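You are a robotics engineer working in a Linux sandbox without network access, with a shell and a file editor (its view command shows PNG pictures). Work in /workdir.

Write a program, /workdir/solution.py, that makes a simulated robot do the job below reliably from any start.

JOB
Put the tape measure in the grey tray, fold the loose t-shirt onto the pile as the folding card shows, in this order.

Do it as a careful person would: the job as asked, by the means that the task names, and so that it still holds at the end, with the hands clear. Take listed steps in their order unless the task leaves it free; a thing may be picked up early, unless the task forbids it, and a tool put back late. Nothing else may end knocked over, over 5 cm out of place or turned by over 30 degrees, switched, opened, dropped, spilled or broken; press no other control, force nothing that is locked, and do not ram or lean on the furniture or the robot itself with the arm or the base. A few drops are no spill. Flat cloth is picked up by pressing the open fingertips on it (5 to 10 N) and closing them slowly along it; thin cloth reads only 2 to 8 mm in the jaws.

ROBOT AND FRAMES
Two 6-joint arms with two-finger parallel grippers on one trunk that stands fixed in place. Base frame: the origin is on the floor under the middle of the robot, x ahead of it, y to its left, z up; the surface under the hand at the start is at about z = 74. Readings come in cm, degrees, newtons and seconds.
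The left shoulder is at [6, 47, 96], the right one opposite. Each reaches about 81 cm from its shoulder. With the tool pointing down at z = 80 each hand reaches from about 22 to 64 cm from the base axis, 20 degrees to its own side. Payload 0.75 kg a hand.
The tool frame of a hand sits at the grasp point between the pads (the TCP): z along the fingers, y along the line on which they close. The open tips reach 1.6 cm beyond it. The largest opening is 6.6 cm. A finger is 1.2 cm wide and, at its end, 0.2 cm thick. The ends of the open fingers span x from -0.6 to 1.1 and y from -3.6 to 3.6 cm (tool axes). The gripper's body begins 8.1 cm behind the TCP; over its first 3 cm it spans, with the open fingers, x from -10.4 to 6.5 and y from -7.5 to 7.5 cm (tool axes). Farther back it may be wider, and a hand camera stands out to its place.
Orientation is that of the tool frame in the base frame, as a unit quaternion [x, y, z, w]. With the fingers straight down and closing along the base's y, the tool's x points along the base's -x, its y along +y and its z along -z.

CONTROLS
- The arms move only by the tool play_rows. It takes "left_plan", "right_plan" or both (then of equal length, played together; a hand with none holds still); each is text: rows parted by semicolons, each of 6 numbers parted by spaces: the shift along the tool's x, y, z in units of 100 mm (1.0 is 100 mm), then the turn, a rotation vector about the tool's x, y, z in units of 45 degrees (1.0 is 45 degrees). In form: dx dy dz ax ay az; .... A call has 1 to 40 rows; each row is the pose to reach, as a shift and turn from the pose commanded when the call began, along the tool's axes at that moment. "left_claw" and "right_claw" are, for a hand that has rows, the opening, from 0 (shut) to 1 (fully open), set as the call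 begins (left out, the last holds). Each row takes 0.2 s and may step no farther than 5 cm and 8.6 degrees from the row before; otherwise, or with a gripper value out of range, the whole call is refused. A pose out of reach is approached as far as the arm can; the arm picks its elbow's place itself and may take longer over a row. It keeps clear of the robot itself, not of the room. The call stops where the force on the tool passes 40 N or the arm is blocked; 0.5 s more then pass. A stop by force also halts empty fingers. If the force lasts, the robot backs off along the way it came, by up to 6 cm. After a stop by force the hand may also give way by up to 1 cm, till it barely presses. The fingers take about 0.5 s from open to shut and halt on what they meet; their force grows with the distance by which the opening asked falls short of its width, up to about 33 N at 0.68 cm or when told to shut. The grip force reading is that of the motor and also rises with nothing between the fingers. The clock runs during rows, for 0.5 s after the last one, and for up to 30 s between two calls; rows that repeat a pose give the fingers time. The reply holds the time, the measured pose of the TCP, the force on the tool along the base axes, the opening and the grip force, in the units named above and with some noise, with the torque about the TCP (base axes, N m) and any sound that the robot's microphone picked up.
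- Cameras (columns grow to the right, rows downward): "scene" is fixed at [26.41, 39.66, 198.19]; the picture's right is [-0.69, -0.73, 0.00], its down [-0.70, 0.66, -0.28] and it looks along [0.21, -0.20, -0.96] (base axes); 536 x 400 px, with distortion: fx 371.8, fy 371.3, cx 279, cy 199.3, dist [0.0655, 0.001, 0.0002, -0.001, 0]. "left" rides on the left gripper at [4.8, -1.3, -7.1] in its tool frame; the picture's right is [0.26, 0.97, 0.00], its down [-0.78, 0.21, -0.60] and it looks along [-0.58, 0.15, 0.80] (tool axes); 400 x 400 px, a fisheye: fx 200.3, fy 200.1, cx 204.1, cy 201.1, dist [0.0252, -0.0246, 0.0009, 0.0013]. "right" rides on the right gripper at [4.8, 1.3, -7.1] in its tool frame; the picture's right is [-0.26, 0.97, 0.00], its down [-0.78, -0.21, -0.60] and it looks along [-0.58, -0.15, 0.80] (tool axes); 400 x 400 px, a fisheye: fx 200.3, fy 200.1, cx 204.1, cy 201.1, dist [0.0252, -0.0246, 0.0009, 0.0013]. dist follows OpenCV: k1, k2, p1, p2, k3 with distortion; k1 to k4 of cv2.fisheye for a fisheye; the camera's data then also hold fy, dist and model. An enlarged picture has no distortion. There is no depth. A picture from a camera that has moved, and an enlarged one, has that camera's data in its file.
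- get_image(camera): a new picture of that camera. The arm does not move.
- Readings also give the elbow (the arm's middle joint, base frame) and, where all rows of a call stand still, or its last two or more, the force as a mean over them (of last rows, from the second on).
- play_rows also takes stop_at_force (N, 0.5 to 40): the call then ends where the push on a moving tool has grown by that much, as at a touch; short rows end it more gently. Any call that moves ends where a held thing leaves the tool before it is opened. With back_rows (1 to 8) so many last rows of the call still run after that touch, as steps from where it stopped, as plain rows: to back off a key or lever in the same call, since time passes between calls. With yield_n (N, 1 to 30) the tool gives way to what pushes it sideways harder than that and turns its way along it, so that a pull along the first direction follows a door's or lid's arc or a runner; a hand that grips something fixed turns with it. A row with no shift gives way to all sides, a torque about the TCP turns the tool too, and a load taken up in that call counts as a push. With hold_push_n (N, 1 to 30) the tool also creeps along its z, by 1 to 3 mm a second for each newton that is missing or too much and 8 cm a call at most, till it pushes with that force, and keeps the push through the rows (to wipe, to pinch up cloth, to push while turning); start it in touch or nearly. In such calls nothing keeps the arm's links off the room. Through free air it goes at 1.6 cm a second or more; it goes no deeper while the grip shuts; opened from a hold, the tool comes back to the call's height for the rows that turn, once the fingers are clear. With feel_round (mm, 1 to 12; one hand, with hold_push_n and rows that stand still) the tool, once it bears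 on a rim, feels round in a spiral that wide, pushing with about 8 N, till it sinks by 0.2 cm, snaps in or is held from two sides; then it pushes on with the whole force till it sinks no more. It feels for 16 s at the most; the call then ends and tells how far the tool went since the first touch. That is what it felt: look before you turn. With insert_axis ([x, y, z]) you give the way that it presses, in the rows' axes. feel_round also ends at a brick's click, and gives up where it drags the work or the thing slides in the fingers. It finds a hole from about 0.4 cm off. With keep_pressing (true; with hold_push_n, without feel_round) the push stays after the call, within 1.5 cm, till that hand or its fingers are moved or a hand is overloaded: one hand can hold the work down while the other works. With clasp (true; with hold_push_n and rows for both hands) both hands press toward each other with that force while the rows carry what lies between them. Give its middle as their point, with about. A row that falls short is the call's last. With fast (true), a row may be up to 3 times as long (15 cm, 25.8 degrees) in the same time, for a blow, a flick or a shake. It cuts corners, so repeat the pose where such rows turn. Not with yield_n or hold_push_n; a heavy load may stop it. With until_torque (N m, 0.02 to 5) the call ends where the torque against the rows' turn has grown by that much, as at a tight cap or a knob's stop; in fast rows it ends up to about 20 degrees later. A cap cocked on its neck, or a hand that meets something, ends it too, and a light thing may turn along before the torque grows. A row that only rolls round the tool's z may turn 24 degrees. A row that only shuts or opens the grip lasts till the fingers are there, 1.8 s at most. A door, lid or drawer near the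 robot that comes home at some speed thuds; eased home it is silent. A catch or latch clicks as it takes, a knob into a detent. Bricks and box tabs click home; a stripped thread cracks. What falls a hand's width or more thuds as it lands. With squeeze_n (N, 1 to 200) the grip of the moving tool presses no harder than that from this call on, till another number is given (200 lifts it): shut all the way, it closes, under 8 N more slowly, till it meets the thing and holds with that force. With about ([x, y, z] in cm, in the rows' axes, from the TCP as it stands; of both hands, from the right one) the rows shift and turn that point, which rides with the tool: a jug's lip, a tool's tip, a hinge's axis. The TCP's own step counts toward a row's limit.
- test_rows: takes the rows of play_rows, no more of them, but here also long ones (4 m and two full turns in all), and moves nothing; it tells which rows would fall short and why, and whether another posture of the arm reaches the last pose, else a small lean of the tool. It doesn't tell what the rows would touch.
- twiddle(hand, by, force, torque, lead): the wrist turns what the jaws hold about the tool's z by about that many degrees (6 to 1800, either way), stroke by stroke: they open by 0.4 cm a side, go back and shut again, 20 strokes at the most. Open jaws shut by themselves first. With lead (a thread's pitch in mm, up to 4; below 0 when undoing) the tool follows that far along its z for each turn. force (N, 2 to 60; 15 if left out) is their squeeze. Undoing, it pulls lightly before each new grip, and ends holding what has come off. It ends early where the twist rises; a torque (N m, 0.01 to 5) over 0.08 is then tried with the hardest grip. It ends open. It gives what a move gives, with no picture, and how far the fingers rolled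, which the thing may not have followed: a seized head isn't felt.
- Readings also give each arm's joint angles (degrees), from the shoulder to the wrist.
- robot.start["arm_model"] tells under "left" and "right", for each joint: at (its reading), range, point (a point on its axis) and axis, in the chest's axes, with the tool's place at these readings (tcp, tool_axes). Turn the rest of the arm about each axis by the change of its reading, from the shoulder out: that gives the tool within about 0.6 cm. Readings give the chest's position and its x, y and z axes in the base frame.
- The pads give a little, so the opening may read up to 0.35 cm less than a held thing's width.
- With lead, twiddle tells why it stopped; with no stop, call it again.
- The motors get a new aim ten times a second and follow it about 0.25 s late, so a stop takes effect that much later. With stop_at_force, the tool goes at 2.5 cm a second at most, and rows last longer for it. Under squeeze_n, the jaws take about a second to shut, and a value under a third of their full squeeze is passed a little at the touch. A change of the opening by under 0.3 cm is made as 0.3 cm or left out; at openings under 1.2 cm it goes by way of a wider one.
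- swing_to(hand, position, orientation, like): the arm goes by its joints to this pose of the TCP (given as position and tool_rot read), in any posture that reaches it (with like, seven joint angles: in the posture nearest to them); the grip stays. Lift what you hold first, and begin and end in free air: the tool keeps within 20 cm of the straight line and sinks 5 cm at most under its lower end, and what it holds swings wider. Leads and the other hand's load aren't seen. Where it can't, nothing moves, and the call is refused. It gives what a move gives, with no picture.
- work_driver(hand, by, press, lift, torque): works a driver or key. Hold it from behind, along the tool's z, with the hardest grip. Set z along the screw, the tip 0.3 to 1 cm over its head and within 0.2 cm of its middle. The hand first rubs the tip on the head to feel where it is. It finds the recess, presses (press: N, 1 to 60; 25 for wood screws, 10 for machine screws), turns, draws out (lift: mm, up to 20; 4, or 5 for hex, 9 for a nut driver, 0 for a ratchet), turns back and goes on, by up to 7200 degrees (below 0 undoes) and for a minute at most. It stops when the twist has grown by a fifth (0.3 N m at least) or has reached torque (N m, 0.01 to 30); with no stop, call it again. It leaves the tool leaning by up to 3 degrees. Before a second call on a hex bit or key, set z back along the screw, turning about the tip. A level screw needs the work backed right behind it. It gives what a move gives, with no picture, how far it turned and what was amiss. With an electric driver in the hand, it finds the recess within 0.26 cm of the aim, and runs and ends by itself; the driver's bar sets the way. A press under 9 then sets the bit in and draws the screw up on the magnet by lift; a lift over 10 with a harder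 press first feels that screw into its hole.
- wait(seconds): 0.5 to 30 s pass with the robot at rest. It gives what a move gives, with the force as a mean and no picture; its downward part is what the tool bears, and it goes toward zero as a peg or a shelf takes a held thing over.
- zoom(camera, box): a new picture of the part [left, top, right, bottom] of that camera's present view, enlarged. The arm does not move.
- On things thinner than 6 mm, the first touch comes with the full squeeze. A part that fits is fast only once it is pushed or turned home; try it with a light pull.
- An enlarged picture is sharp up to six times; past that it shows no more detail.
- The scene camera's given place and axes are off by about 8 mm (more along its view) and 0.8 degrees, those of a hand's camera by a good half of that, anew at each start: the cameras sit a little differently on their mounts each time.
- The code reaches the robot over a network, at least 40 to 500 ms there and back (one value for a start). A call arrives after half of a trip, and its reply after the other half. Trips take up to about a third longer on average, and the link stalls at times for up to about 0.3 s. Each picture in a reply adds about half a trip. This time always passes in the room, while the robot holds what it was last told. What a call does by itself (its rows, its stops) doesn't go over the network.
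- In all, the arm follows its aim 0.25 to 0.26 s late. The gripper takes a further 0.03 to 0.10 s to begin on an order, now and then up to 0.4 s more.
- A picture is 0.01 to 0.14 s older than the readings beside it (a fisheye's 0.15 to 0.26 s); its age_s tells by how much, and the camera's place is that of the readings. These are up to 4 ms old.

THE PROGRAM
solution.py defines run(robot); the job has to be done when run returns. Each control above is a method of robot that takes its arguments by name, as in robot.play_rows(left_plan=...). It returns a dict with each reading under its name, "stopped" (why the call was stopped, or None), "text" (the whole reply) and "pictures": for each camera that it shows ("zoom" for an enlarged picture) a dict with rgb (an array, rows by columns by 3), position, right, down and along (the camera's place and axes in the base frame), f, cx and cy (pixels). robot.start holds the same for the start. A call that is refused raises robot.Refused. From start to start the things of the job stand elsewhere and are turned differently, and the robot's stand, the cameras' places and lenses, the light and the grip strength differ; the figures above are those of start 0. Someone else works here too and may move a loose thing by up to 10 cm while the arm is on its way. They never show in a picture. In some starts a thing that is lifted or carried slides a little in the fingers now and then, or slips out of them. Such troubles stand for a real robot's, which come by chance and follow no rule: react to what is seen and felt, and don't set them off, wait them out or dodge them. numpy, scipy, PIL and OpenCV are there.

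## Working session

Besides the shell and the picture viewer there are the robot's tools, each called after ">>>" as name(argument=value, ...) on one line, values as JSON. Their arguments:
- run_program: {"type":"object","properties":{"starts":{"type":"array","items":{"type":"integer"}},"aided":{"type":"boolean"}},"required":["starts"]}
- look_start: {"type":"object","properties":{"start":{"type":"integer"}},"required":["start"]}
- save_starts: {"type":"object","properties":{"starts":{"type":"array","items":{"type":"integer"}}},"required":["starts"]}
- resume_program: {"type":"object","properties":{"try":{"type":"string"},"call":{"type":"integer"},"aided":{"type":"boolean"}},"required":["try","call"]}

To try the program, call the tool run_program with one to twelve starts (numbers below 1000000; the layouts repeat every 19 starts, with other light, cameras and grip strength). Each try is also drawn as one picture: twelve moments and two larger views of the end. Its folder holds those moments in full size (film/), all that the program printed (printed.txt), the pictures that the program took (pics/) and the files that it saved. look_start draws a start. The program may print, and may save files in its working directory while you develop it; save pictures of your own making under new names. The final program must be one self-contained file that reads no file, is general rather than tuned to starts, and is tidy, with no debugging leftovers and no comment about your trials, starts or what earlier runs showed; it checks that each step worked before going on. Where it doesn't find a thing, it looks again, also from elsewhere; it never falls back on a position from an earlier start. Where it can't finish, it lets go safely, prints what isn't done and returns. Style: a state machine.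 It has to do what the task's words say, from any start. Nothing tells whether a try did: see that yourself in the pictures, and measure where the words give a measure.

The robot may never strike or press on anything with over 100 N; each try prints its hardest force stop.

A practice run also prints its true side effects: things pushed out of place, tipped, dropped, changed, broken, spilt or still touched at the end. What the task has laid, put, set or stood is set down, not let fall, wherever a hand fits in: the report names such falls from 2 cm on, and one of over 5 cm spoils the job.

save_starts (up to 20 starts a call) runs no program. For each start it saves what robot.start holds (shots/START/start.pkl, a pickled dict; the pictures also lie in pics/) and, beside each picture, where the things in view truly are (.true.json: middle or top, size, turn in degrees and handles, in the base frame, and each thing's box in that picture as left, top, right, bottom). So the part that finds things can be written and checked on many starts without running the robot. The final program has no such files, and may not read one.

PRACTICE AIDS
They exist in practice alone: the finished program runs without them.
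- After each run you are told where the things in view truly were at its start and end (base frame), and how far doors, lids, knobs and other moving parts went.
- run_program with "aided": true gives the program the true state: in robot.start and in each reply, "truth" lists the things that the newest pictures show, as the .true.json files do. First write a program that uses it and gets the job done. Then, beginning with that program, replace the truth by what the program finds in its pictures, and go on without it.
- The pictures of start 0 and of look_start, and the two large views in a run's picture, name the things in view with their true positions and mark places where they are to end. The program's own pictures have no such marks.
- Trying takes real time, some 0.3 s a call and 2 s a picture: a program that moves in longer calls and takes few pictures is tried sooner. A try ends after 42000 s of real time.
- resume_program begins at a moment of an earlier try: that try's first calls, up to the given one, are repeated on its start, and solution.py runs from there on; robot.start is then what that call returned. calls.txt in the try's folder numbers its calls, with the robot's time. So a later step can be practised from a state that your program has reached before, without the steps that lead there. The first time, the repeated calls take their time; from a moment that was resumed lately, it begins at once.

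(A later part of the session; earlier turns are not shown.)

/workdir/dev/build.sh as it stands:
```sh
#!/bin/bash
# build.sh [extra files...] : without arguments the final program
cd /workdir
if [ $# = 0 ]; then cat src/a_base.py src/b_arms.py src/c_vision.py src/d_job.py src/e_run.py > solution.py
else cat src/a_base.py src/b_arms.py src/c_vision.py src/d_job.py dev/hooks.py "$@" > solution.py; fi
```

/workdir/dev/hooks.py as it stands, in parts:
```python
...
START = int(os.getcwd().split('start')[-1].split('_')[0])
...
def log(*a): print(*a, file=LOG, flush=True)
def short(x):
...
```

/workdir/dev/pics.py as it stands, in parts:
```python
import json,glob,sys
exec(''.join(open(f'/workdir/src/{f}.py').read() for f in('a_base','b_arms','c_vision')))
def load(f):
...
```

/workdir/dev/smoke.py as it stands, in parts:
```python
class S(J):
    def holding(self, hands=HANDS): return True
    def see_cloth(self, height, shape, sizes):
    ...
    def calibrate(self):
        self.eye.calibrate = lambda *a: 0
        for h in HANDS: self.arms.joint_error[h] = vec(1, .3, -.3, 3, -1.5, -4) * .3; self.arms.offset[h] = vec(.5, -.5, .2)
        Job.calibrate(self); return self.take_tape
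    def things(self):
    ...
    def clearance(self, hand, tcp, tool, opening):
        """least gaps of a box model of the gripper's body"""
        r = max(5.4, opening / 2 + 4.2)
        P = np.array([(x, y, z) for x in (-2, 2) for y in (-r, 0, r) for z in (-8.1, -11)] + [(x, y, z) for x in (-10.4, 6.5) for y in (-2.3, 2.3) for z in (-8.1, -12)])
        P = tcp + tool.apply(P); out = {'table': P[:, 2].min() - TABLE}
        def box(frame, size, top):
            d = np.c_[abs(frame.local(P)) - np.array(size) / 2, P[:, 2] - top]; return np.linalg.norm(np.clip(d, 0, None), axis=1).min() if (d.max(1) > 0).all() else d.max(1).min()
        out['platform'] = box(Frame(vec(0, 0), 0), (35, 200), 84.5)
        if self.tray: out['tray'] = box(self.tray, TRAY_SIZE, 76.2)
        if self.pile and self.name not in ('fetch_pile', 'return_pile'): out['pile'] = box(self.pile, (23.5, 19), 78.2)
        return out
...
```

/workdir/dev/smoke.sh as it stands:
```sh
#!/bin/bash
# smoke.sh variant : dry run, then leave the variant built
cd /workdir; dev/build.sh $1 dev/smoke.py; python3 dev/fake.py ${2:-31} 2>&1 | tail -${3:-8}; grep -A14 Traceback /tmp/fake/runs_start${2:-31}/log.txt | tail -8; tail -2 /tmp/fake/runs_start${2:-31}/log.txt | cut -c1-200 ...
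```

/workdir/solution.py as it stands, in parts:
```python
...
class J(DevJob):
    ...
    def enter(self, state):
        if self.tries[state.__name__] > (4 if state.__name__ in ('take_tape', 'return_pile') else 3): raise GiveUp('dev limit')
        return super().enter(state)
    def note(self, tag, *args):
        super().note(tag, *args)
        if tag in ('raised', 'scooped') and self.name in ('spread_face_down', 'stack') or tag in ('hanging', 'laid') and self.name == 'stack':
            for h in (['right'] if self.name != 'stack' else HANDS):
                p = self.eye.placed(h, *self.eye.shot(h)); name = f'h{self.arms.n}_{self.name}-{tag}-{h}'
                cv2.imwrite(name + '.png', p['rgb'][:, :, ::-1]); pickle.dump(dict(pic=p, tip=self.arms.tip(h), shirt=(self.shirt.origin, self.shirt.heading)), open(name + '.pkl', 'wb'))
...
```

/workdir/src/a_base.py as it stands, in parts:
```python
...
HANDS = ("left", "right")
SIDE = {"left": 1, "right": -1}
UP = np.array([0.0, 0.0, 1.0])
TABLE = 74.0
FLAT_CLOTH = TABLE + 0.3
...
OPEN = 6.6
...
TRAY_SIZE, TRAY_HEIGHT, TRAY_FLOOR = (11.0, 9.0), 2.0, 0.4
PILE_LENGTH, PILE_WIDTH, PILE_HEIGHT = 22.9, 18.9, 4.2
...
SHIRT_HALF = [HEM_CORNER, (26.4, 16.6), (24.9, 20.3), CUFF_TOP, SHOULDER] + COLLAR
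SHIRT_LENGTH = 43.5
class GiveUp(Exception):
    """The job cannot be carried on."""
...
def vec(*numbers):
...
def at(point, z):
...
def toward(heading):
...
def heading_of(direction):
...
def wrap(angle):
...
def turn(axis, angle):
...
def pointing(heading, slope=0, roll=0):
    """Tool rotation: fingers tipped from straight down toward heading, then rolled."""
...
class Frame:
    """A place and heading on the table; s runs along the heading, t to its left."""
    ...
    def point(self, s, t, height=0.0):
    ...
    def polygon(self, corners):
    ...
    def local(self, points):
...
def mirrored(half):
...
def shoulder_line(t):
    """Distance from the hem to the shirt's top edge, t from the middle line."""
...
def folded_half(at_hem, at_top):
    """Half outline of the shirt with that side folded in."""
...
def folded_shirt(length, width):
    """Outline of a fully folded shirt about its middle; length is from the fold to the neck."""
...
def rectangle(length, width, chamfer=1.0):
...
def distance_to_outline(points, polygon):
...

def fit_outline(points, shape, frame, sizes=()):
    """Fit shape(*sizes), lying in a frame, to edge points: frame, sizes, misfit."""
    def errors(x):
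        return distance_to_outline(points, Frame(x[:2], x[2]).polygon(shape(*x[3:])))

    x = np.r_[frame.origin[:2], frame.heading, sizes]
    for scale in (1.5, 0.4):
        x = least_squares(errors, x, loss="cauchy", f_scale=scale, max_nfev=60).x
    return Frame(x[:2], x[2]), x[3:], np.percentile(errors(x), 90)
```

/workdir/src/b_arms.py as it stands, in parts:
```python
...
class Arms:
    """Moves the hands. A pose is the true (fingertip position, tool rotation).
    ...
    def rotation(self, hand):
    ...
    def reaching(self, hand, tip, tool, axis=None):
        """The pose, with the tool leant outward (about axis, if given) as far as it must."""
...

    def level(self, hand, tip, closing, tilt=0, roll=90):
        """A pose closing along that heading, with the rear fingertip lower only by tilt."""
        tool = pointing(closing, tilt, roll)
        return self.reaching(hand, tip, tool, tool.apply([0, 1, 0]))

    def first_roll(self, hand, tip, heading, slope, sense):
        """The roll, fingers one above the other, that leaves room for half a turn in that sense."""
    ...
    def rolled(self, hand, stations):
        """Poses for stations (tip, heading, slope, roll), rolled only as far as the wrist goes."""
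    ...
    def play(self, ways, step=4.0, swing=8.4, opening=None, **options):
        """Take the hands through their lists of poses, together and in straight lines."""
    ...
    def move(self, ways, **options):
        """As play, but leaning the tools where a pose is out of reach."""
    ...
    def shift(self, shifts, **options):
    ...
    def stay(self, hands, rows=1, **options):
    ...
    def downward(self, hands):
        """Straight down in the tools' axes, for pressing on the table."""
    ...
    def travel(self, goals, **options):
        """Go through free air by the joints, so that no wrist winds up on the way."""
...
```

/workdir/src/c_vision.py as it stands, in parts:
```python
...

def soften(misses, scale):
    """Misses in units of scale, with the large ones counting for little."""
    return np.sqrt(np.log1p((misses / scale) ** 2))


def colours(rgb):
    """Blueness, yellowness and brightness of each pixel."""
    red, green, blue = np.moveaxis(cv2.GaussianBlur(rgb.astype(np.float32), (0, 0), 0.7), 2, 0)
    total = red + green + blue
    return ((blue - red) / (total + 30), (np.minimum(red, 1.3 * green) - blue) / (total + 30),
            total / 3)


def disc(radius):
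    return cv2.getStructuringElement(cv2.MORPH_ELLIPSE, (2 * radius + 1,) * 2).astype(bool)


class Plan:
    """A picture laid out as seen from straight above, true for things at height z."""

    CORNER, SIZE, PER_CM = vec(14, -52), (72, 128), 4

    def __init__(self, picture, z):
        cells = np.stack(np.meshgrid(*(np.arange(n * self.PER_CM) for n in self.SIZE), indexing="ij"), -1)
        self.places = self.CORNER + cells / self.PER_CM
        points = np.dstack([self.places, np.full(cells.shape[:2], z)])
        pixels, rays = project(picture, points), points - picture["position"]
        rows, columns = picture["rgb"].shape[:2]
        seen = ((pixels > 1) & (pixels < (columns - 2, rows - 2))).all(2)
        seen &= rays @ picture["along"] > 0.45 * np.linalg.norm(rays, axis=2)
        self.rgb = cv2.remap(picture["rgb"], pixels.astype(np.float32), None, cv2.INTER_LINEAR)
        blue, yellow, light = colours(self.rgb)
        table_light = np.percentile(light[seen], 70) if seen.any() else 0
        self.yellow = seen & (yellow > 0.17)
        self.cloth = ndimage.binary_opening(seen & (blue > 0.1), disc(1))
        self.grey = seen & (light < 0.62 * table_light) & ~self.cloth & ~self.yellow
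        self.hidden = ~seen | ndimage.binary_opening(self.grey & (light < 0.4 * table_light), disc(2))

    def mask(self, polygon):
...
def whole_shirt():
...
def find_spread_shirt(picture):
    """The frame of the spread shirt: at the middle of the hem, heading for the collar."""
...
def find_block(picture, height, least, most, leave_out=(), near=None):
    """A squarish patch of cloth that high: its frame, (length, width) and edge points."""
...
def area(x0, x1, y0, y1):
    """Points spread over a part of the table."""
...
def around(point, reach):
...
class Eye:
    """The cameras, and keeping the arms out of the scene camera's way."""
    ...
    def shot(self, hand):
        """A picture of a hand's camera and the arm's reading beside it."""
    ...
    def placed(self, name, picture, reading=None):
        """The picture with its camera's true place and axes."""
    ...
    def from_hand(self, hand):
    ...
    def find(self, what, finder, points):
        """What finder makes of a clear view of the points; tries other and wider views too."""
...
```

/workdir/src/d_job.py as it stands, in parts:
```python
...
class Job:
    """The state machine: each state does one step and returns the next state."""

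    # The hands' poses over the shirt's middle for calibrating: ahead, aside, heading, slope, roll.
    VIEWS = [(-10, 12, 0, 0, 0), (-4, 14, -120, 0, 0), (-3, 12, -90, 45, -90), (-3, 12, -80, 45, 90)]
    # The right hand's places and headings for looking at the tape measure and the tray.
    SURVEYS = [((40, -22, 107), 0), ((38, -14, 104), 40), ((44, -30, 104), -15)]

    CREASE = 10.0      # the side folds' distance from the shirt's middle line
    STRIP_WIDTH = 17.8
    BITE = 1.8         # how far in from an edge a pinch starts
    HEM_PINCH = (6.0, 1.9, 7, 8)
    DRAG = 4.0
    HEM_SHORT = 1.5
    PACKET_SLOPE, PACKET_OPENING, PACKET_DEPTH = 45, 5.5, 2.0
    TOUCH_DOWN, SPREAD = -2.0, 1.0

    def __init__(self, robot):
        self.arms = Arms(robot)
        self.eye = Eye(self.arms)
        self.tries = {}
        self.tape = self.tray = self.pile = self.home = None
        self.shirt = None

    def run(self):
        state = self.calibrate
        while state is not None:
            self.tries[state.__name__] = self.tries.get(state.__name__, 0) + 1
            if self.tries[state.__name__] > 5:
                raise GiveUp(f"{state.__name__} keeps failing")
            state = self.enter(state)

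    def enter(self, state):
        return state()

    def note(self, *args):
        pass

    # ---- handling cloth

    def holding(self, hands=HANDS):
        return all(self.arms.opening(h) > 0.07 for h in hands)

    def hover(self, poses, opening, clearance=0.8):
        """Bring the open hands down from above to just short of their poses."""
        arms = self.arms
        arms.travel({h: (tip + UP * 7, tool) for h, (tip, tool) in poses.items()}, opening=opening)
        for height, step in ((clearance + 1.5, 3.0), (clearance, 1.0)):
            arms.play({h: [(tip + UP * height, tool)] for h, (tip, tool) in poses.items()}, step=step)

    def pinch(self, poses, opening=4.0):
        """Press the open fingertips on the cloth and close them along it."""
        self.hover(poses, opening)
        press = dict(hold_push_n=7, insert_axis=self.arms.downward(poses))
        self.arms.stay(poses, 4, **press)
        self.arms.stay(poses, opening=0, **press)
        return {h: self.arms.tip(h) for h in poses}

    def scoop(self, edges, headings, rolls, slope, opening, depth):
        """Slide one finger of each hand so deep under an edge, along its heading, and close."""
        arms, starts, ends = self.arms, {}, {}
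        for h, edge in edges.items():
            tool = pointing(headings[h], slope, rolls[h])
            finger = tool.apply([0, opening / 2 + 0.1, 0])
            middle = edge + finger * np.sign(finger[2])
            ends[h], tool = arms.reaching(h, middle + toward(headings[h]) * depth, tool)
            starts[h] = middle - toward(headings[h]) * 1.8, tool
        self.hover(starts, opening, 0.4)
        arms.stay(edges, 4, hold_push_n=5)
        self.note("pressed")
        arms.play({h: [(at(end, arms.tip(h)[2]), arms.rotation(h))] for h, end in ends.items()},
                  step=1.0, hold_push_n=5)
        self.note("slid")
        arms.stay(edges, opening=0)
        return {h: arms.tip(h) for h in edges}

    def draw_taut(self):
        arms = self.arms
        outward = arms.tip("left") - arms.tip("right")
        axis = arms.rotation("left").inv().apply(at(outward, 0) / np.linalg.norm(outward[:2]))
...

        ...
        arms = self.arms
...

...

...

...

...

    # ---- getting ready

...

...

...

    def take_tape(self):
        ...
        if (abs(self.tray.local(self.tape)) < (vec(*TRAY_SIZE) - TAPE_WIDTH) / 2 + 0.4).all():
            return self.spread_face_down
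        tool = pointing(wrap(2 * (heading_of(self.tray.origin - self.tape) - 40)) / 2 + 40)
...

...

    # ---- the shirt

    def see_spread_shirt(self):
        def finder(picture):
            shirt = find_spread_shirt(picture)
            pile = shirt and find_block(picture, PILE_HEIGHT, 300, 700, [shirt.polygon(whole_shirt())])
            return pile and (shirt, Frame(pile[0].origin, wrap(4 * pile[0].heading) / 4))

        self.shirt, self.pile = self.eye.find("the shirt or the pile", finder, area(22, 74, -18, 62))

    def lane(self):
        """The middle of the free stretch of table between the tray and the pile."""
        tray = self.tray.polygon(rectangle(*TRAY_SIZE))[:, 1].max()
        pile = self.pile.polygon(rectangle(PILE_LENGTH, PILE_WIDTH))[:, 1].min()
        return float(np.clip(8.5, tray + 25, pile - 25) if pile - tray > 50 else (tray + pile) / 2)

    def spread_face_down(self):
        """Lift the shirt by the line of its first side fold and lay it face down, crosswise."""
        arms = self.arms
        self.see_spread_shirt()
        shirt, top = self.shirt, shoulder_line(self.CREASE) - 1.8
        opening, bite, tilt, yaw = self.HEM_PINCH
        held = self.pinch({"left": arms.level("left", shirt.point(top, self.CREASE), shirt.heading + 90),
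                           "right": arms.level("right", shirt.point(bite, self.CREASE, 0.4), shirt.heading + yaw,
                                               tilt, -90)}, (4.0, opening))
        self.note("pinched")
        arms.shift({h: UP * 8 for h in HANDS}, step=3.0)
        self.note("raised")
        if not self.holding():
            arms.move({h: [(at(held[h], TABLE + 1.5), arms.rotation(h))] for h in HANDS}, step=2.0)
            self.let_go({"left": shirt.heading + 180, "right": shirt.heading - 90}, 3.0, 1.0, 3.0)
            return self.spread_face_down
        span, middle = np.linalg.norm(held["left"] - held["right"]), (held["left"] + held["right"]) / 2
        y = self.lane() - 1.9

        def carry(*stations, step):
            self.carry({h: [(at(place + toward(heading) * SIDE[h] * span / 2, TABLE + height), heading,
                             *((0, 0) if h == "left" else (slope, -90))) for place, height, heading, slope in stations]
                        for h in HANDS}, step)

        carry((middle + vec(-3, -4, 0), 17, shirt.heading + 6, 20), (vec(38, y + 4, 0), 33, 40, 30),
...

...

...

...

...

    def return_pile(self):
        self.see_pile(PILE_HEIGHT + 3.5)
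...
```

View /tmp/m.png

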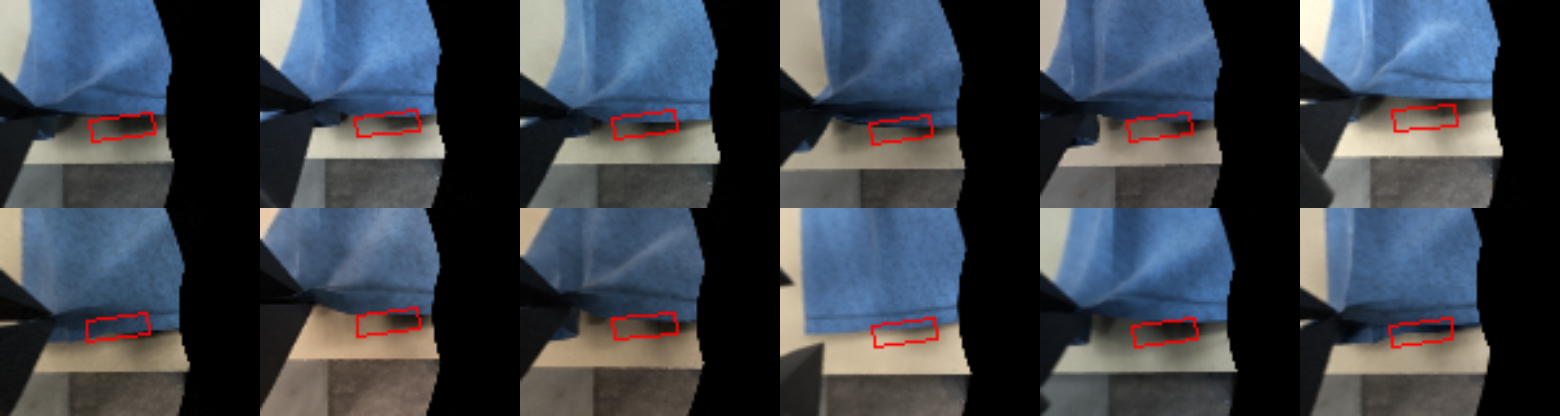

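```bash
cd /workdir; cp -r src dev/src_016; python3 - <<'E'
import re
def sub(f,a,b):
    s=open(f).read(); assert s.count(a)==1,(f,a,s.count(a)); open(f,'w').write(s.replace(a,b))
A,B,C,D=[f'src/{n}.py' for n in('a_base','b_arms','c_vision','d_job')]
sub(A,'''def fit_outline(points, shape, frame, sizes=()):
    """Fit shape(*sizes), lying in a frame, to edge points: frame, sizes, misfit."""
    def errors(x):
        return distance_to_outline(points, Frame(x[:2], x[2]).polygon(shape(*x[3:])))

    x = np.r_[frame.origin[:2], frame.heading, sizes]
    for scale in (1.5, 0.4):
        x = least_squares(errors, x, loss="cauchy", f_scale=scale, max_nfev=60).x
    return Frame(x[:2], x[2]), x[3:], np.percentile(errors(x), 90)
''','''def soften(misses, scale):
    """Misses in units of scale, with the large ones counting for little."""
    return np.sqrt(np.log1p((misses / scale) ** 2))


def fit_outline(points, shape, frame, sizes=()):
    """Fit shape(*sizes), lying in a frame, to edge points: frame, sizes, misfit.

    A size that the points leave open stays as it was given.
    """
    def misses(x):
        return distance_to_outline(points, Frame(x[:2], x[2]).polygon(shape(*x[3:])))

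    x = np.r_[frame.origin[:2], frame.heading, sizes]
    for scale in (2.0, 0.4):
        x = least_squares(lambda x: np.r_[soften(misses(x), scale), (x[3:] - sizes) / scale / 1.5], x, max_nfev=80).x
    return Frame(x[:2], x[2]), x[3:], np.percentile(misses(x), 90)


def completed(points, polygon):
    """Edge points, with the polygon's own where a stretch of the edge was not seen."""
    own = np.vstack([np.linspace(a, b, int(2 * np.linalg.norm(b - a)) + 2)
                     for a, b in zip(polygon, np.roll(polygon, -1, 0))])
    return np.vstack([points, own[np.linalg.norm(own[:, None] - points, axis=2).min(1) > 1.5]])


def crossing(points, through, heading):
    """How far from a point, along that heading, an outline's edge points lie."""
    along, across = Frame(through, heading).local(points).T
    along, across = along[along > 0], abs(across[along > 0])
    return np.median(along[across <= max(1.0, across.min())])
''')
sub(C,'''def soften(misses, scale):
    """Misses in units of scale, with the large ones counting for little."""
    return np.sqrt(np.log1p((misses / scale) ** 2))


''','')
sub(C,"light < 0.4 * table_light), disc(2))","light < 0.4 * table_light), disc(3))")
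sub(B,'''    def level(self, hand, tip, closing, tilt=0, roll=90):
        """A pose closing along that heading, with the rear fingertip lower only by tilt."""
        tool = pointing(closing, tilt, roll)
''','''    def level(self, hand, tip, closing, tilt=0, roll=90, lean=0):
        """A pose closing along that heading, with the rear fingertip lower only by tilt."""
        tool = pointing(closing, tilt, roll) * turn("y", lean)
''')
s=open(D).read()
head=s[:s.index('    CREASE = 10.0')]
tape=s[s.index('    # ---- getting ready'):s.index('    # ---- the shirt')]
push=s[s.index('    def return_pile'):]
open(D,'w').write(head+'''    CREASE = 10.0      # the side folds' distance from the shirt's middle line
    STRIP_WIDTH = 18.5
    HEM_PINCH = (6.6, 5.5, 5, 8)
    CORNER_PINCH = (4.5, 3.0, 4, -40)
    LANDING = (20.5, 30.0)
    HEM_SHORT = 0.0
    PACKET_PINCH = (5.0, 3.2, 15)
    TOUCH_DOWN, END_TILT, FOLLOW = -2.5, 35, 1.0
    SLOW = False

    def __init__(self, robot):
        self.arms = Arms(robot)
        self.eye = Eye(self.arms)
        self.tries = {}
        self.tape = self.tray = self.pile = self.home = None
        self.shirt = None
        self.strip_size = PILE_WIDTH, PILE_WIDTH, SHIRT_LENGTH - 1

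    def run(self):
        state = self.calibrate
        while state is not None:
            self.tries[state.__name__] = self.tries.get(state.__name__, 0) + 1
            if self.tries[state.__name__] > 5:
                raise GiveUp(f"{state.__name__} keeps failing")
            state = self.enter(state)

    def enter(self, state):
        return state()

    def note(self, *args):
        pass

    # ---- handling cloth

    def holding(self, least=0.07):
        return all(least < self.arms.opening(h) < 2.0 for h in HANDS)

    def hover(self, poses, opening, clearance=0.8):
        """Bring the open hands down from above to just short of their poses."""
        arms = self.arms
        arms.travel({h: (tip + UP * 7, tool) for h, (tip, tool) in poses.items()}, opening=opening)
        for height, step in ((clearance + 1.5, 3.0), (clearance, 1.0)):
            arms.play({h: [(tip + UP * height, tool)] for h, (tip, tool) in poses.items()}, step=step)

    def press(self, hands, **push):
        """Press the fingertips down; a jolt may end that early, so it is tried twice."""
        return self.arms.stay(hands, 4, **push) or self.arms.stay(hands, 4, **push)

    def astride(self, hand, edge, inward, opening, bite, tilt, roll=90, lean=0):
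        """A pose with one fingertip bite inside the cloth's edge and the other outside, lower by tilt."""
        tip = edge + toward(inward) * (bite - opening / 2) + UP * np.sin(np.radians(tilt)) * opening / 2
        return self.arms.level(hand, tip, inward, tilt, roll, lean)

    def pinch(self, poses, opening, follow=None):
        """Press the open fingertips on the cloth and close them along it."""
        arms = self.arms
        self.hover(poses, opening)
        push = dict(hold_push_n=7, insert_axis=arms.downward(poses))
        if not self.press(poses, **push):
            return False
        self.note("pressed")
        if follow is None and not self.SLOW:
            return arms.stay(poses, opening=0, **push) and self.holding()
        follow = follow or dict.fromkeys(poses, 0)
        done = arms.play({h: [(arms.tip(h) + follow[h] * u, arms.rotation(h)) for u in (.4, .75, 1, 1, 1)] for h in poses},
                         opening=0, squeeze_n=25, **push)
        return done and arms.stay(poses, opening=0, squeeze_n=200) and self.holding()

    def scoop(self, edges, headings, rolls, slope=45, opening=3.0, depth=3.0):
        """Slide one finger of each hand so deep under an edge, along its heading, and close."""
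        arms, starts, ends = self.arms, {}, {}
        for h, edge in edges.items():
            tool = pointing(headings[h], slope, rolls[h])
            finger = tool.apply([0, opening / 2 + 0.1, 0])
            middle = edge + finger * np.sign(finger[2])
            ends[h], tool = arms.reaching(h, middle + toward(headings[h]) * depth, tool)
            starts[h] = middle - toward(headings[h]) * 1.8, tool
        self.hover(starts, opening, 0.4)
        return (self.press(edges, hold_push_n=5)
                and arms.play({h: [(at(end, arms.tip(h)[2]), arms.rotation(h))] for h, end in ends.items()},
                              step=1.0, hold_push_n=5)
                and arms.stay(edges, opening=0) and self.holding())

    def let_go(self, outward, opening=1.8, distance=4.5, rise=2.0):
        """Open a little, draw the fingers out along those headings and lift the hands."""
        arms = self.arms
        arms.stay(outward, opening=opening)
        arms.move({h: [(arms.tip(h) + toward(heading) * distance + UP * height, arms.rotation(h))
                       for height in (rise, 9)] for h, heading in outward.items()}, step=3.0)

    def put_back(self, poses, state):
        """Take what the hands hold back to where they gripped it, and let it go."""
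        self.arms.move({h: [(tip + UP * 0.8, tool)] for h, (tip, tool) in poses.items()}, step=2.0)
        self.arms.stay(poses, opening=4.0)
        self.arms.shift({h: UP * 8 for h in poses}, step=3.0)
        return state

    def slide(self, start, goal, spots, height, push, opening=5.0, detour=0.0):
        """Press on spots of a thing that lies in the frame start and slide it to goal; returns where it got."""
        arms, pivot = self.arms, np.mean(list(spots.values()), 0)
        swing = wrap(goal.heading - start.heading)
        shares = np.linspace(0, 1, 4 + int(abs(swing) / 10))
        frames = []
        for u in shares:
            middle = start.point(*pivot) * (1 - u) + goal.point(*pivot) * u + detour * np.sin(np.pi * u)
            heading = start.heading + swing * u
            frames.append(Frame(middle - Frame(UP, heading).point(*pivot), heading))
        ways = {}
        for h, spot in spots.items():
            reaches = np.array([frame.point(*spot) - arms.shoulder[h] for frame in frames])
            strain = np.clip(np.linalg.norm(reaches[:, :2], axis=1) - 56, 0.01, None)
            across = heading_of(reaches.T) + 90 - swing * shares
            closing = np.average(across, weights=strain) + swing * shares
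            ways[h] = [arms.level(h, frame.point(*spot, height), c) for frame, c in zip(frames, closing)]
        self.hover({h: way[0] for h, way in ways.items()}, opening)
        if self.press(spots, hold_push_n=push):
            arms.play({h: [(at(tip, arms.tip(h)[2]), tool) for tip, tool in way[1:]] for h, way in ways.items()},
                      step=1.7, swing=6, hold_push_n=push)
        self.note("slid")
        reached = min(frames, key=lambda frame: sum(np.linalg.norm(frame.point(*spot) - at(arms.tip(h), TABLE))
                                                    for h, spot in spots.items()))
        arms.shift({h: UP * 8 for h in spots}, step=3.0)
        return reached

    def rolling(self, tips, headings, slope, motion):
        """For each hand, the roll to grip with and the sense that turns the cloth over toward motion."""
        senses = {h: np.sign(toward(headings[h]) @ toward(motion + 90)) for h in HANDS}
        return {h: self.arms.first_roll(h, tips[h], headings[h], slope, senses[h]) for h in HANDS}, senses

    def carry(self, stations, step=3.0, exactly=False):
        """Take both hands through their stations; a second move makes up for the joints' lag."""
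        ways = {h: self.arms.rolled(h, stations[h]) for h in HANDS}
        self.arms.play(ways, step=step, swing=12, fast=True)
        if exactly:
            self.arms.play({h: way[-1:] for h, way in ways.items()}, step=1.5)

    def cloth_share(self, hand, polygon):
        """How much of a stretch of table a hand's camera sees covered with cloth."""
        plan = Plan(self.eye.from_hand(hand), FLAT_CLOTH)
        return plan.cloth[plan.mask(polygon)].mean()

    def pile_outline(self):
        return self.pile.polygon(rectangle(PILE_LENGTH + 2, PILE_WIDTH + 1.5))

'''+tape+'''    # ---- the shirt

    def see_spread_shirt(self):
        def finder(picture):
            shirt = find_spread_shirt(picture)
            pile = shirt and find_block(picture, PILE_HEIGHT, 300, 700, [shirt.polygon(whole_shirt())])
            return pile and (shirt, Frame(pile[0].origin, wrap(4 * pile[0].heading) / 4))

        self.shirt, self.pile = self.eye.find("the shirt or the pile", finder, area(22, 74, -18, 62))

    def lane(self):
        """Where the shirt's middle goes when it lies crosswise between the tray and the pile."""
        tray = self.tray.polygon(rectangle(*TRAY_SIZE))[:, 1].max()
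        pile = self.pile.polygon(rectangle(PILE_LENGTH, PILE_WIDTH))[:, 1].min()
        return min(max(6.6, tray + 28), pile - 25)

    def spread_face_down(self):
        """Lift the shirt by the line of its first side fold and lay it face down, crosswise."""
        arms = self.arms
        self.see_spread_shirt()
        shirt, top = self.shirt, shoulder_line(self.CREASE) - 1.8
        opening, bite, tilt, yaw = self.HEM_PINCH
        poses = {"left": arms.level("left", shirt.point(top, self.CREASE), shirt.heading + 90),
                 "right": self.astride("right", shirt.point(0, self.CREASE), shirt.heading + yaw, opening, bite, tilt, -90)}
        if not self.pinch(poses, (4.0, opening)):
            return self.put_back(poses, self.spread_face_down)
        self.note("pinched")
        left, right = arms.tip("left"), arms.tip("right")
        arms.shift({"left": UP * 4, "right": UP * 7 + toward(shirt.heading) * 5}, step=3.0)
        self.note("raised")
        lying = self.cloth_share("right", shirt.polygon([(2, 6), (4, 6), (4, 11), (2, 11)]))
        self.note("lying", lying * 100)
        if not self.holding() or lying > 0.5:
            return self.put_back(poses, self.spread_face_down)
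        span, y = np.linalg.norm(left - right), self.lane()

        def carry(*stations, step):
            self.carry({h: [(at(place + toward(heading) * SIDE[h] * span / 2, TABLE + height), heading,
                             *((0, 0) if h == "left" else (slope, -90))) for place, height, heading, slope in stations]
                        for h in HANDS}, step)

        near, touch = self.LANDING
        carry(((left + right) / 2 + vec(-3, -4, 0), 17, shirt.heading + 6, 20), (vec(38, y + 4, 0), 33, 40, 30),
              (vec(28, y, 0), 39, 78, 35), (vec(near, y, 0), 39, 90, 35), step=4.5)
        self.note("hanging")
        carry(*[(vec(x, y, 0), height, 90, 35) for x, height in
                ((near + 0.5, touch + 1), (31, touch - 0.5), (41, 22), (55, 10), (59, 4.5), (63, 2.5))], step=3.2)
        self.note("laid")
        self.let_go({"left": 60, "right": -90}, 2.0, 3.0, 3.0)
        self.shirt = Frame(vec(58, y - 21.5), 92)
        return self.fold_near_side

    def see_cloth(self, height, shape, sizes):
        """Fit an outline to the shirt near where it was left: sizes, misfit, edge points."""
        def finder(picture):
            found = find_block(picture, height, 250, 2000, [self.pile_outline()], corners.mean(0))
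            return found and found[2]

        corners = self.shirt.polygon(shape(*sizes))
        (x0, y0), (x1, y1) = corners.min(0) - 4, corners.max(0) + 4
        points = self.eye.find("the shirt", finder, area(x0, x1, y0, y1))
        self.shirt, sizes, misfit = fit_outline(points, shape, self.shirt, sizes)
        self.note("seen", self.shirt.origin, self.shirt.heading, sizes, misfit)
        return sizes, misfit, completed(self.shirt.local(points), np.array(shape(*sizes)))

    def fold_near_side(self):
        arms = self.arms
        far, misfit, edge = self.see_cloth(1.2, lambda *far: SHIRT_HALF + mirrored(folded_half(*far)), (8.0, 9.0))
        shirt = self.shirt

        def corner(outward):
            reach = edge @ outward
            return edge[reach > reach.max() - 0.3].mean(0)

        opening, bite, tilt, slant = self.CORNER_PINCH
        headings = {"left": shirt.heading - 158, "right": shirt.heading + slant}
        edges = {"left": shirt.point(*corner((0.25, 0.97)) + (1.5, -2.4)),
                 "right": shirt.point(*corner((-0.7, 0.7)) + (0, -0.4))}
        rolls, senses = self.rolling(edges, headings, 40, shirt.heading - 90)
        poses = {"left": self.astride("left", edges["left"], headings["left"], opening, 2.4, 2, rolls["left"]),
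                 "right": self.astride("right", edges["right"], headings["right"], opening, bite, tilt, rolls["right"])}
        if not self.pinch(poses, opening):
            return self.put_back(poses, self.fold_near_side)
        grips = {h: shirt.local(poses[h][0]) for h in HANDS}
        self.note("pinched", grips)
        arms.move({h: [(shirt.point(*grips[h], 3.5), pointing(headings[h], 15, rolls[h])),
                       (shirt.point(*grips[h] + (0, -0.5), 5.0), pointing(headings[h], 40, rolls[h]))] for h in HANDS},
                  step=2.0, swing=13, fast=True)
        self.note("raised")
        if not self.holding():
            return self.put_back(poses, self.fold_near_side)
        ways = {h: [] for h in HANDS}
        for h in HANDS:
            s, t = grips[h]
            crease = np.clip(self.STRIP_WIDTH - np.interp(s, (0, SHIRT_LENGTH), far), 8.2, 11.0) + 0.4
            radius = t - crease
            for u in np.arange(2, 9) / 8:
                height = max(0.75 * radius * np.sin(np.pi * u), 5.0 - 2.6 * u)
                heading = headings[h] + u * wrap(shirt.heading + 90 + 90 * SIDE[h] - headings[h])
                ways[h].append((shirt.point(s, crease + radius * np.cos(np.pi * u), height),
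                                heading, 40, rolls[h] + senses[h] * 175 * u))
        self.carry(ways)
        self.note("folded")
        self.let_go({"left": shirt.heading, "right": shirt.heading + 180})
        return self.swing_strip

    def see_strip(self):
        def shape(at_hem, at_top, length):
            half = [(s * length / SHIRT_LENGTH, t) for s, t in folded_half(at_hem / 2, at_top / 2)]
            return half + mirrored(half)

        self.strip_size, misfit, edge = self.see_cloth(2.0, shape, self.strip_size)
        return edge

    def swing_strip(self):
        """Turn the strip so that it lies between the hands with the collar nearest."""
        self.see_strip()
        goal = Frame(vec(64.5, -2.5), 180)
        if abs(wrap(self.shirt.heading - goal.heading)) < 12 and abs(self.shirt.origin - goal.origin).max() < 3.5:
            return self.fold_hem
        detour = vec(0, self.lane() - 2.6, 0)
        self.shirt = self.slide(self.shirt, goal, {"left": (29, -4.5), "right": (10, 4.5)}, 0.8, 4, detour=detour)
        return self.swing_strip

    def fold_hem(self):
        arms = self.arms
        edge, strip = self.see_strip(), self.shirt
        sides = {h: -SIDE[h] * crossing(edge, (3.5, 0), -90 * SIDE[h]) for h in HANDS}
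        edges = {h: strip.point(3.5, sides[h]) for h in HANDS}
        headings = {h: strip.heading - 180 - 70 * SIDE[h] for h in HANDS}
        rolls, senses = self.rolling(edges, headings, 45, strip.heading)
        gripped = self.scoop(edges, headings, rolls)
        self.note("scooped", sides)
        held = {h: strip.local(arms.tip(h)) + (0, -SIDE[h] * 1.6) for h in HANDS}
        if gripped:
            arms.move({h: [(strip.point(*held[h], 4), arms.rotation(h))] for h in HANDS}, step=2.0)
        if not self.holding():
            arms.move({h: [(strip.point(*held[h], 2), arms.rotation(h))] for h in HANDS}, step=2.0)
            self.let_go({h: headings[h] + 180 for h in HANDS}, 3.0)
            return self.fold_hem
        length, ways = self.strip_size[2], {h: [] for h in HANDS}
        for h, (s, t) in held.items():
            way = length - self.HEM_SHORT - 2 * s
            for share, height, slope, roll in ((.13, 7.5, 48, 25), (.3, 13, 56, 55), (.5, 16, 60, 90), (.72, 14.5, 58, 120),
                                               (.89, 9.5, 52, 152), (1, 4.2, 48, 178)):
                heading = strip.heading - 180 + SIDE[h] * (-70 - 40 * share)
                ways[h].append((strip.point(s + way * share, t, height), heading, slope, rolls[h] + senses[h] * roll))
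        self.carry(ways, exactly=True)
        self.note("folded")
        self.let_go({h: strip.heading - 110 * SIDE[h] for h in HANDS})
        self.shirt = Frame(strip.point(length - 10.4, 0), strip.heading)
        return self.shift_packet

    def see_pile(self, height=PILE_HEIGHT, leave_out=()):
        """Look for the pile near where it was left; returns its size."""
        near = self.pile.origin
        frame, size, points = self.eye.find(
            "the pile", lambda picture: find_block(picture, height, 300, 900, leave_out, near), around(near, 19))
        heading = self.pile.heading + wrap(4 * (frame.heading - self.pile.heading)) / 4
        self.pile, size, misfit = fit_outline(points, folded_shirt, Frame(frame.origin, heading), (21.5, 19))
        self.note("pile", self.pile.origin, self.pile.heading, size, misfit)
        return size

    def see_packet(self):
        return self.see_cloth(3.0, folded_shirt, (20.5, 18.5))

    def shift_packet(self):
        """Slide the folded shirt off the table's edge, so that the hands fit round its collar end."""
        self.see_packet()
        goal = Frame(vec(38.5, -5), 180)
        if abs(wrap(self.shirt.heading - goal.heading)) < 10 and abs(self.shirt.origin - goal.origin).max() < 2.0:
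            return self.fetch_pile
        self.shirt = self.slide(self.shirt, goal, {"right": (-4, 0)}, 1.2, 5, OPEN)
        return self.shift_packet

    def fetch_pile(self):
        """Slide the pile next to the folded shirt, where both hands reach it."""
        packet = self.shirt.polygon(folded_shirt(21.5, 19.5))
        self.see_pile(leave_out=[packet])
        self.home = self.home or self.pile
        goal = Frame(vec(36.5, packet[:, 1].max() + 13.5), -8)
        if abs(self.pile.origin - goal.origin).max() < 2.0 and abs(self.pile.heading - goal.heading) < 10:
            return self.stack
        self.pile = self.slide(self.pile, goal, {"left": (1, 0)}, PILE_HEIGHT, 10, OPEN)
        return self.fetch_pile

    def stack(self):
        """Take the folded shirt by its shoulders and lay it on the pile, turned over."""
        arms, pile = self.arms, self.pile
        size, misfit, edge = self.see_packet()
        packet = Frame(self.shirt.origin, self.shirt.heading - 180)
        opening, bite, tilt = self.PACKET_PINCH
        leans, aside = {"left": 12, "right": -30}, size[1] / 2 - 2.0
        ends = {h: -crossing(-edge, (0, SIDE[h] * aside), 180) for h in HANDS}
        poses = {h: self.astride(h, packet.point(ends[h], SIDE[h] * aside), packet.heading, opening, bite, tilt, -90, leans[h])
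                 for h in HANDS}
        if not self.pinch(poses, opening):
            return self.put_back(poses, self.stack)
        self.note("pinched", ends)

        def carry(*stations, step=2.6):
            arms.play({h: [arms.level(h, frame.point(s + ends[h] - end, SIDE[h] * aside, height), frame.heading, slope, -90, leans[h])
                           for frame, s, height, slope in stations] for h in HANDS}, step=step)

        end = np.mean(list(ends.values()))
        carry((packet, end + 2, 4, tilt), (packet, end + 6, 8, 5))
        self.note("raised")
        if not self.holding():
            return self.put_back(poses, self.stack)
        last = -end - bite
        hang, first = PILE_HEIGHT + size[0] / 2 + last + 1.0, self.TOUCH_DOWN - size[0] / 2
        carry((packet, end + 8, 16, 0), (packet, end + 8, hang + 3, 0))
        self.note("hanging")
        carry((pile, first, hang + 2.5, 0))
        self.note("over")
        way = [(pile, first + (last + 0.3 - first) * u, hang + (PILE_HEIGHT + 2.2 - hang) * w, -self.END_TILT * w)
               for u, w in ((0.03, 0.02), (.35, .17), (.65, .42), (.88, .75), (1, 1))]
        carry(*way)
        carry(way[-1], step=1.5)
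        self.note("laid")
        self.let_go(dict.fromkeys(HANDS, pile.heading), 3.0, 4.5, 0.5)
        return self.return_pile

'''+push)
E
cat > dev/v_17.py <<'E'
#      grip  PACKET_PINCH   END_TILT/FOLLOW HEM_SHORT  HEM_PINCH       CORNER_PINCH      LANDING   SLOW
G, BAD = (6.6, 5.5, 5, 8), (5.0, 4.1, 15, 12)
V = {31: ('B', (5.0, 3.2, 15), 35, 0.0, G, (4.5, 3.0, 4, -40), (20.5, 30), 0), 32: ('B', (5.0, 3.2, 8), 25, 0.0, G, (4.5, 3.0, 4, -55), (22, 31), 1),
     33: ('B', (6.0, 4.2, 12), 45, 0.5, BAD, (4.5, 3.4, 4, -25), (20, 28), 0), 34: ('B', (6.0, 4.2, 20), 35, -0.7, G, (4.5, 3.0, 4, -40), (20.5, 30), 1),
     35: ('B', (4.0, 2.8, 15), 45, -0.7, G, (4.5, 3.0, 4, -55), (22, 31), 0), 36: ('B', (6.6, 3.6, 12), 35, 0.0, BAD, (4.5, 3.4, 4, -25), (20, 28), 1),
     37: ('A', (5.0, 3.2, 15), 1.0, 0.5, G, (4.5, 3.0, 4, -40), (20.5, 30), 0), 38: ('A', (5.0, 3.2, 25), 1.0, 0.5, G, (4.5, 3.0, 4, -55), (22, 31), 1),
     39: ('A', (4.0, 2.8, 15), 1.0, 0.5, BAD, (4.5, 3.4, 4, -25), (20, 28), 0), 40: ('A', (5.0, 3.8, 10), 0.7, 0.5, G, (4.5, 3.0, 4, -40), (20.5, 30), 1),
     41: ('A', (5.0, 3.8, 20), 0.7, 0.5, G, (4.5, 3.0, 4, -55), (22, 31), 0), 42: ('B', (5.0, 3.8, 12), 35, 0.0, G, (4.5, 3.4, 4, -25), (20, 28), 1)}
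class J(DevJob):
    SNAP = 'all'
    GRIP, PACKET_PINCH, END_TILT, HEM_SHORT, HEM_PINCH, CORNER_PINCH, LANDING, SLOW = V.get(START, V[31])
    def enter(self, state):
        if self.tries[state.__name__] > (4 if state.__name__ in ('take_tape', 'return_pile') else 3): raise GiveUp('dev limit')
        if self.tries.get('spread_face_down', 0) > 1: self.HEM_PINCH = G
        return super().enter(state)
    def note(self, tag, *args):
        if tag == 'lying': return log('  lying', short(args[0]))
        super().note(tag, *args)
        if tag == 'raised' and self.name == 'spread_face_down' or tag in ('pinched', 'raised', 'hanging', 'laid') and self.name == 'stack':
            for h in (['right'] if self.name != 'stack' else HANDS):
                p = self.eye.placed(h, *self.eye.shot(h)); name = f'h{self.arms.n}_{self.name}-{tag}-{h}'
                cv2.imwrite(name + '.png', p['rgb'][:, :, ::-1]); pickle.dump(dict(pic=p, tip=self.arms.tip(h), shirt=(self.shirt.origin, self.shirt.heading)), open(name + '.pkl', 'wb'))
    def stack(self):
        if self.GRIP == 'B': return super().stack()
        arms, pile = self.arms, self.pile
        size, misfit, edge = self.see_packet()
        packet, s = self.shirt, size[0] / 2 - 3.8
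        opening, bite, tilt = self.PACKET_PINCH
        sides = {h: -SIDE[h] * crossing(edge, (s, 0), -90 * SIDE[h]) for h in HANDS}
        headings = {h: packet.heading - 180 - 90 * SIDE[h] for h in HANDS}
        edges = {h: packet.point(s, sides[h]) for h in HANDS}
        rolls, senses = self.rolling(edges, headings, 50, packet.heading + 180)
        poses = {h: self.astride(h, edges[h], headings[h], opening, bite, tilt, rolls[h]) for h in HANDS}
        if not self.pinch(poses, opening, {h: toward(headings[h]) * opening / 2 * self.END_TILT for h in HANDS}):
            return self.put_back(poses, self.stack)
        self.note("pinched", sides)
        held = {h: sides[h] + SIDE[h] * (bite - 0.5) for h in HANDS}
        hang = PILE_HEIGHT + size[0] / 2 + s + 0.5
        def carry(*stations, **options):
            self.carry({h: [(frame.point(along, -held[h], height), frame.heading + SIDE[h] * (swivel - 90), slope,
                             rolls[h] + senses[h] * roll) for frame, along, height, swivel, slope, roll in stations]
                        for h in HANDS}, step=2.6, **options)
        here, start = Frame(packet.origin, packet.heading - 180), self.TOUCH_DOWN - size[0] / 2
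        carry((here, 0.5 - s, 4.5, 0, 28, 0), (here, 2.5 - s, 8, 0, 48, 15))
        self.note("raised")
        if not self.holding():
            return self.put_back(poses, self.stack)
        carry((here, 4 - s, 12, 0, 54, 35), (here, 6 - s, 17, 0, 60, 65), (here, 6 - s, hang + 3.0, 0, 65, 90))
        self.note("hanging")
        carry((pile, start, hang + 2.5, 0, 65, 90))
        self.note("over")
        carry(*[(pile, start + (s + 0.3 - start) * u, hang + (PILE_HEIGHT + 2.2 - hang) * w, 5 * u, 65, roll)
                for u, w, roll in ((0.03, 0.02, 93), (.35, .17, 115), (.65, .42, 140), (.88, .75, 163), (1, 1, 178))], exactly=True)
        self.note("laid")
        self.let_go({h: pile.heading + 95 * SIDE[h] for h in HANDS}, 3.0, 5.5, 1.2)
        return self.return_pile
def make(robot): return J(robot)
E
sed -i 's/def holding(self, hands=HANDS): return True/def holding(self, least=0): return True\n    def cloth_share(self, *a): return 0.0/' dev/smoke.py
for s in 31 33 37 38; do dev/smoke.sh dev/v_17.py $s 14; done
```

```text
call 80 fold_hem left {'roll2'}  end [24.2  5.5 79.3] q [-49.  32. 118. -89.  41. 170.]
call 82 fold_hem left {'roll2'}  end [24.2  5.5 79.3] q [-49.  32. 118. -89.  41. 170.]
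call 83 fold_hem left {'roll2'}  end [25.7  9.7 88.3] q [-43.  15. 122. -71.  47. 153.]
call 103 stack left {'roll2'} {'platform': 1.3} end [27.4  3.1 78.2] q [ -67.   33.  101.   17.   31. -168.]
call 103 stack right {'singular', 'roll2'}  end [ 27.9 -12.6  78.2] q [  54.   22.  132.  134.    9. -172.]
call 104 stack left {'roll2'} {'platform': 1.0} end [27.4  3.1 76.7] q [ -67.   35.  101.   18.   29. -170.]
call 104 stack right {'roll2'} {'platform': 1.4} end [ 27.9 -12.6  76.7] q [  54.   24.  132.  145.   11. -182.]
call 105 stack left {'roll2'} {'platform': 1.0} end [27.4  3.1 76.7] q [ -67.   35.  101.   18.   29. -170.]
call 105 stack right {'roll2'} {'platform': 1.4} end [ 27.9 -12.6  76.7] q [  54.   24.  132.  145.   11. -182.]
call 106 stack left {'roll2'}  end [27.4  3.1 76.7] q [ -67.   35.  101.   18.   29. -170.]
call 106 stack right {'roll2'}  end [ 27.9 -12.6  76.7] q [  54.   24.  132.  145.   11. -182.]
call 110 stack left {'roll2'}  end [32.9  3.  83.4] q [ -57.   33.   87.   -4.   48. -144.]
call 110 stack right {'singular', 'roll2'}  end [ 33.4 -12.8  83.1] q [ 43.  19. 119.  46.  26. -87.]
    clock 181.4
  pile [41.6 47.4 74. ] -1.0
end 181.4 2
call 14 calibrate right {'roll2'}  end [44.  -4.  88.8] q [  39.   31.   91.   54.   35. -169.]
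call 15 calibrate right {'roll2'}  end [44.  -4.  88.8] q [  39.   31.   91.   54.   35. -169.]
call 35 spread_face_down right  {'platform': 0.7} end [26.3 16.7 78.2] q [ 73.  65.  37.  -3.  55. -35.]
call 36 spread_face_down right  {'platform': 0.7} end [26.3 16.7 76.7] q [ 73.  67.  37.  -3.  54. -35.]
call 37 spread_face_down right  {'platform': 0.7} end [26.3 16.7 76.7] q [ 73.  67.  37.  -3.  54. -35.]
call 48 spread_face_down right {'roll2'}  end [ 62.4 -16.1  86.4] q [  20.   55.   47.   35.   63. -164.]
call 56 fold_near_side left {'singular'}  end [33.3 21.9 80.2] q [ -31.   16.  141. -118.   25.   59.]
call 56 fold_near_side right {'singular'}  end [ 41.8 -14.   80. ] q [ 34.  29. 115.  86.  21. -21.]
call 61 fold_near_side right {'roll2'}  end [ 51.6 -18.5  86.3] q [ 19.  37.  83.  46.  58. 168.]
call 79 fold_hem left {'roll2'}  end [24.7  5.5 79.3] q [-49.  32. 117. -88.  41. 170.]
call 80 fold_hem left {'roll2'}  end [24.7  5.5 79.3] q [-49.  32. 117. -88.  41. 170.]
call 82 fold_hem left {'roll2'}  end [24.7  5.5 79.3] q [-49.  32. 117. -88.  41. 170.]
call 83 fold_hem left {'roll2'}  end [26.2  9.7 88.3] q [-42.  16. 121. -70.  48. 154.]
    clock 180.6
  pile [38.9 47.7 74. ] -11.0
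end 180.6 2
--- 37
call 14 calibrate right {'roll2'}  end [44.  -4.  88.8] q [  39.   31.   91.   54.   35. -169.]
call 15 calibrate right {'roll2'}  end [44.  -4.  88.8] q [  39.   31.   91.   54.   35. -169.]
call 48 spread_face_down right {'roll2'}  end [ 62.3 -14.7  86.4] q [  21.   54.   48.   36.   59. -164.]
call 56 fold_near_side left {'singular'}  end [33.3 23.  80.2] q [ -29.   16.  142. -116.   26.   60.]
call 56 fold_near_side right {'singular'}  end [ 41.6 -13.2  80.1] q [ 40.  27. 117. 119.   9. -37.]
call 61 fold_near_side right {'roll2'}  end [ 51.6 -17.9  86.3] q [ 20.  37.  82.  46.  57. 169.]
call 79 fold_hem left {'roll2'}  end [24.7  5.5 79.3] q [-49.  32. 117. -88.  41. 170.]
call 80 fold_hem left {'roll2'}  end [24.7  5.5 79.3] q [-49.  32. 117. -88.  41. 170.]
call 82 fold_hem left {'roll2'}  end [24.7  5.5 79.3] q [-49.  32. 117. -88.  41. 170.]
call 83 fold_hem left {'roll2'}  end [26.2  9.7 88.3] q [-42.  16. 121. -70.  48. 154.]
    clock 188.1
  pile [47.2 47.9 74. ] -2.0
end 188.1 2
call 14 calibrate right {'roll2'}  end [44.  -4.  88.8] q [  39.   31.   91.   54.   35. -169.]
call 15 calibrate right {'roll2'}  end [44.  -4.  88.8] q [  39.   31.   91.   54.   35. -169.]
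call 49 spread_face_down right {'roll2'}  end [ 62.4 -16.8  86.4] q [  19.   55.   46.   35.   65. -164.]
call 58 fold_near_side left {'singular'}  end [33.3 20.9 80.2] q [ -33.   17.  140. -119.   24.   59.]
call 58 fold_near_side right {'singular', 'roll2'}  end [ 41.8 -15.3  80.2] q [  43.   26.  121. -147.    8.  243.]
call 60 fold_near_side right {'roll2', 'roll1'}  end [ 51.3 -15.6  77.3] q [  22.   48.   81. -308.   49.  168.]
call 62 fold_near_side right {'roll2', 'roll1'}  end [ 51.3 -15.6  77.3] q [  22.   48.   81. -308.   49.  168.]
call 63 fold_near_side right {'roll2', 'roll1'}  end [ 51.5 -20.2  86.3] q [  17.   35.   85. -314.   58.  173.]
call 64 swing_strip right {'roll2', 'roll1'}  end [ 48.4 -62.7  97.5] q [-20.  20.  80.  -1.  81.   2.]
call 81 fold_hem left {'roll2'}  end [24.7  5.5 79.3] q [-49.  32. 117. -88.  41. 170.]
call 82 fold_hem left {'roll2'}  end [24.7  5.5 79.3] q [-49.  32. 117. -88.  41. 170.]
call 84 fold_hem left {'roll2'}  end [24.7  5.5 79.3] q [-49.  32. 117. -88.  41. 170.]
call 85 fold_hem left {'roll2'}  end [26.2  9.7 88.3] q [-42.  16. 121. -70.  48. 154.]
    clock 194.9
  pile [41.6 47.4 74. ] -1.0
end 194.9 2
```

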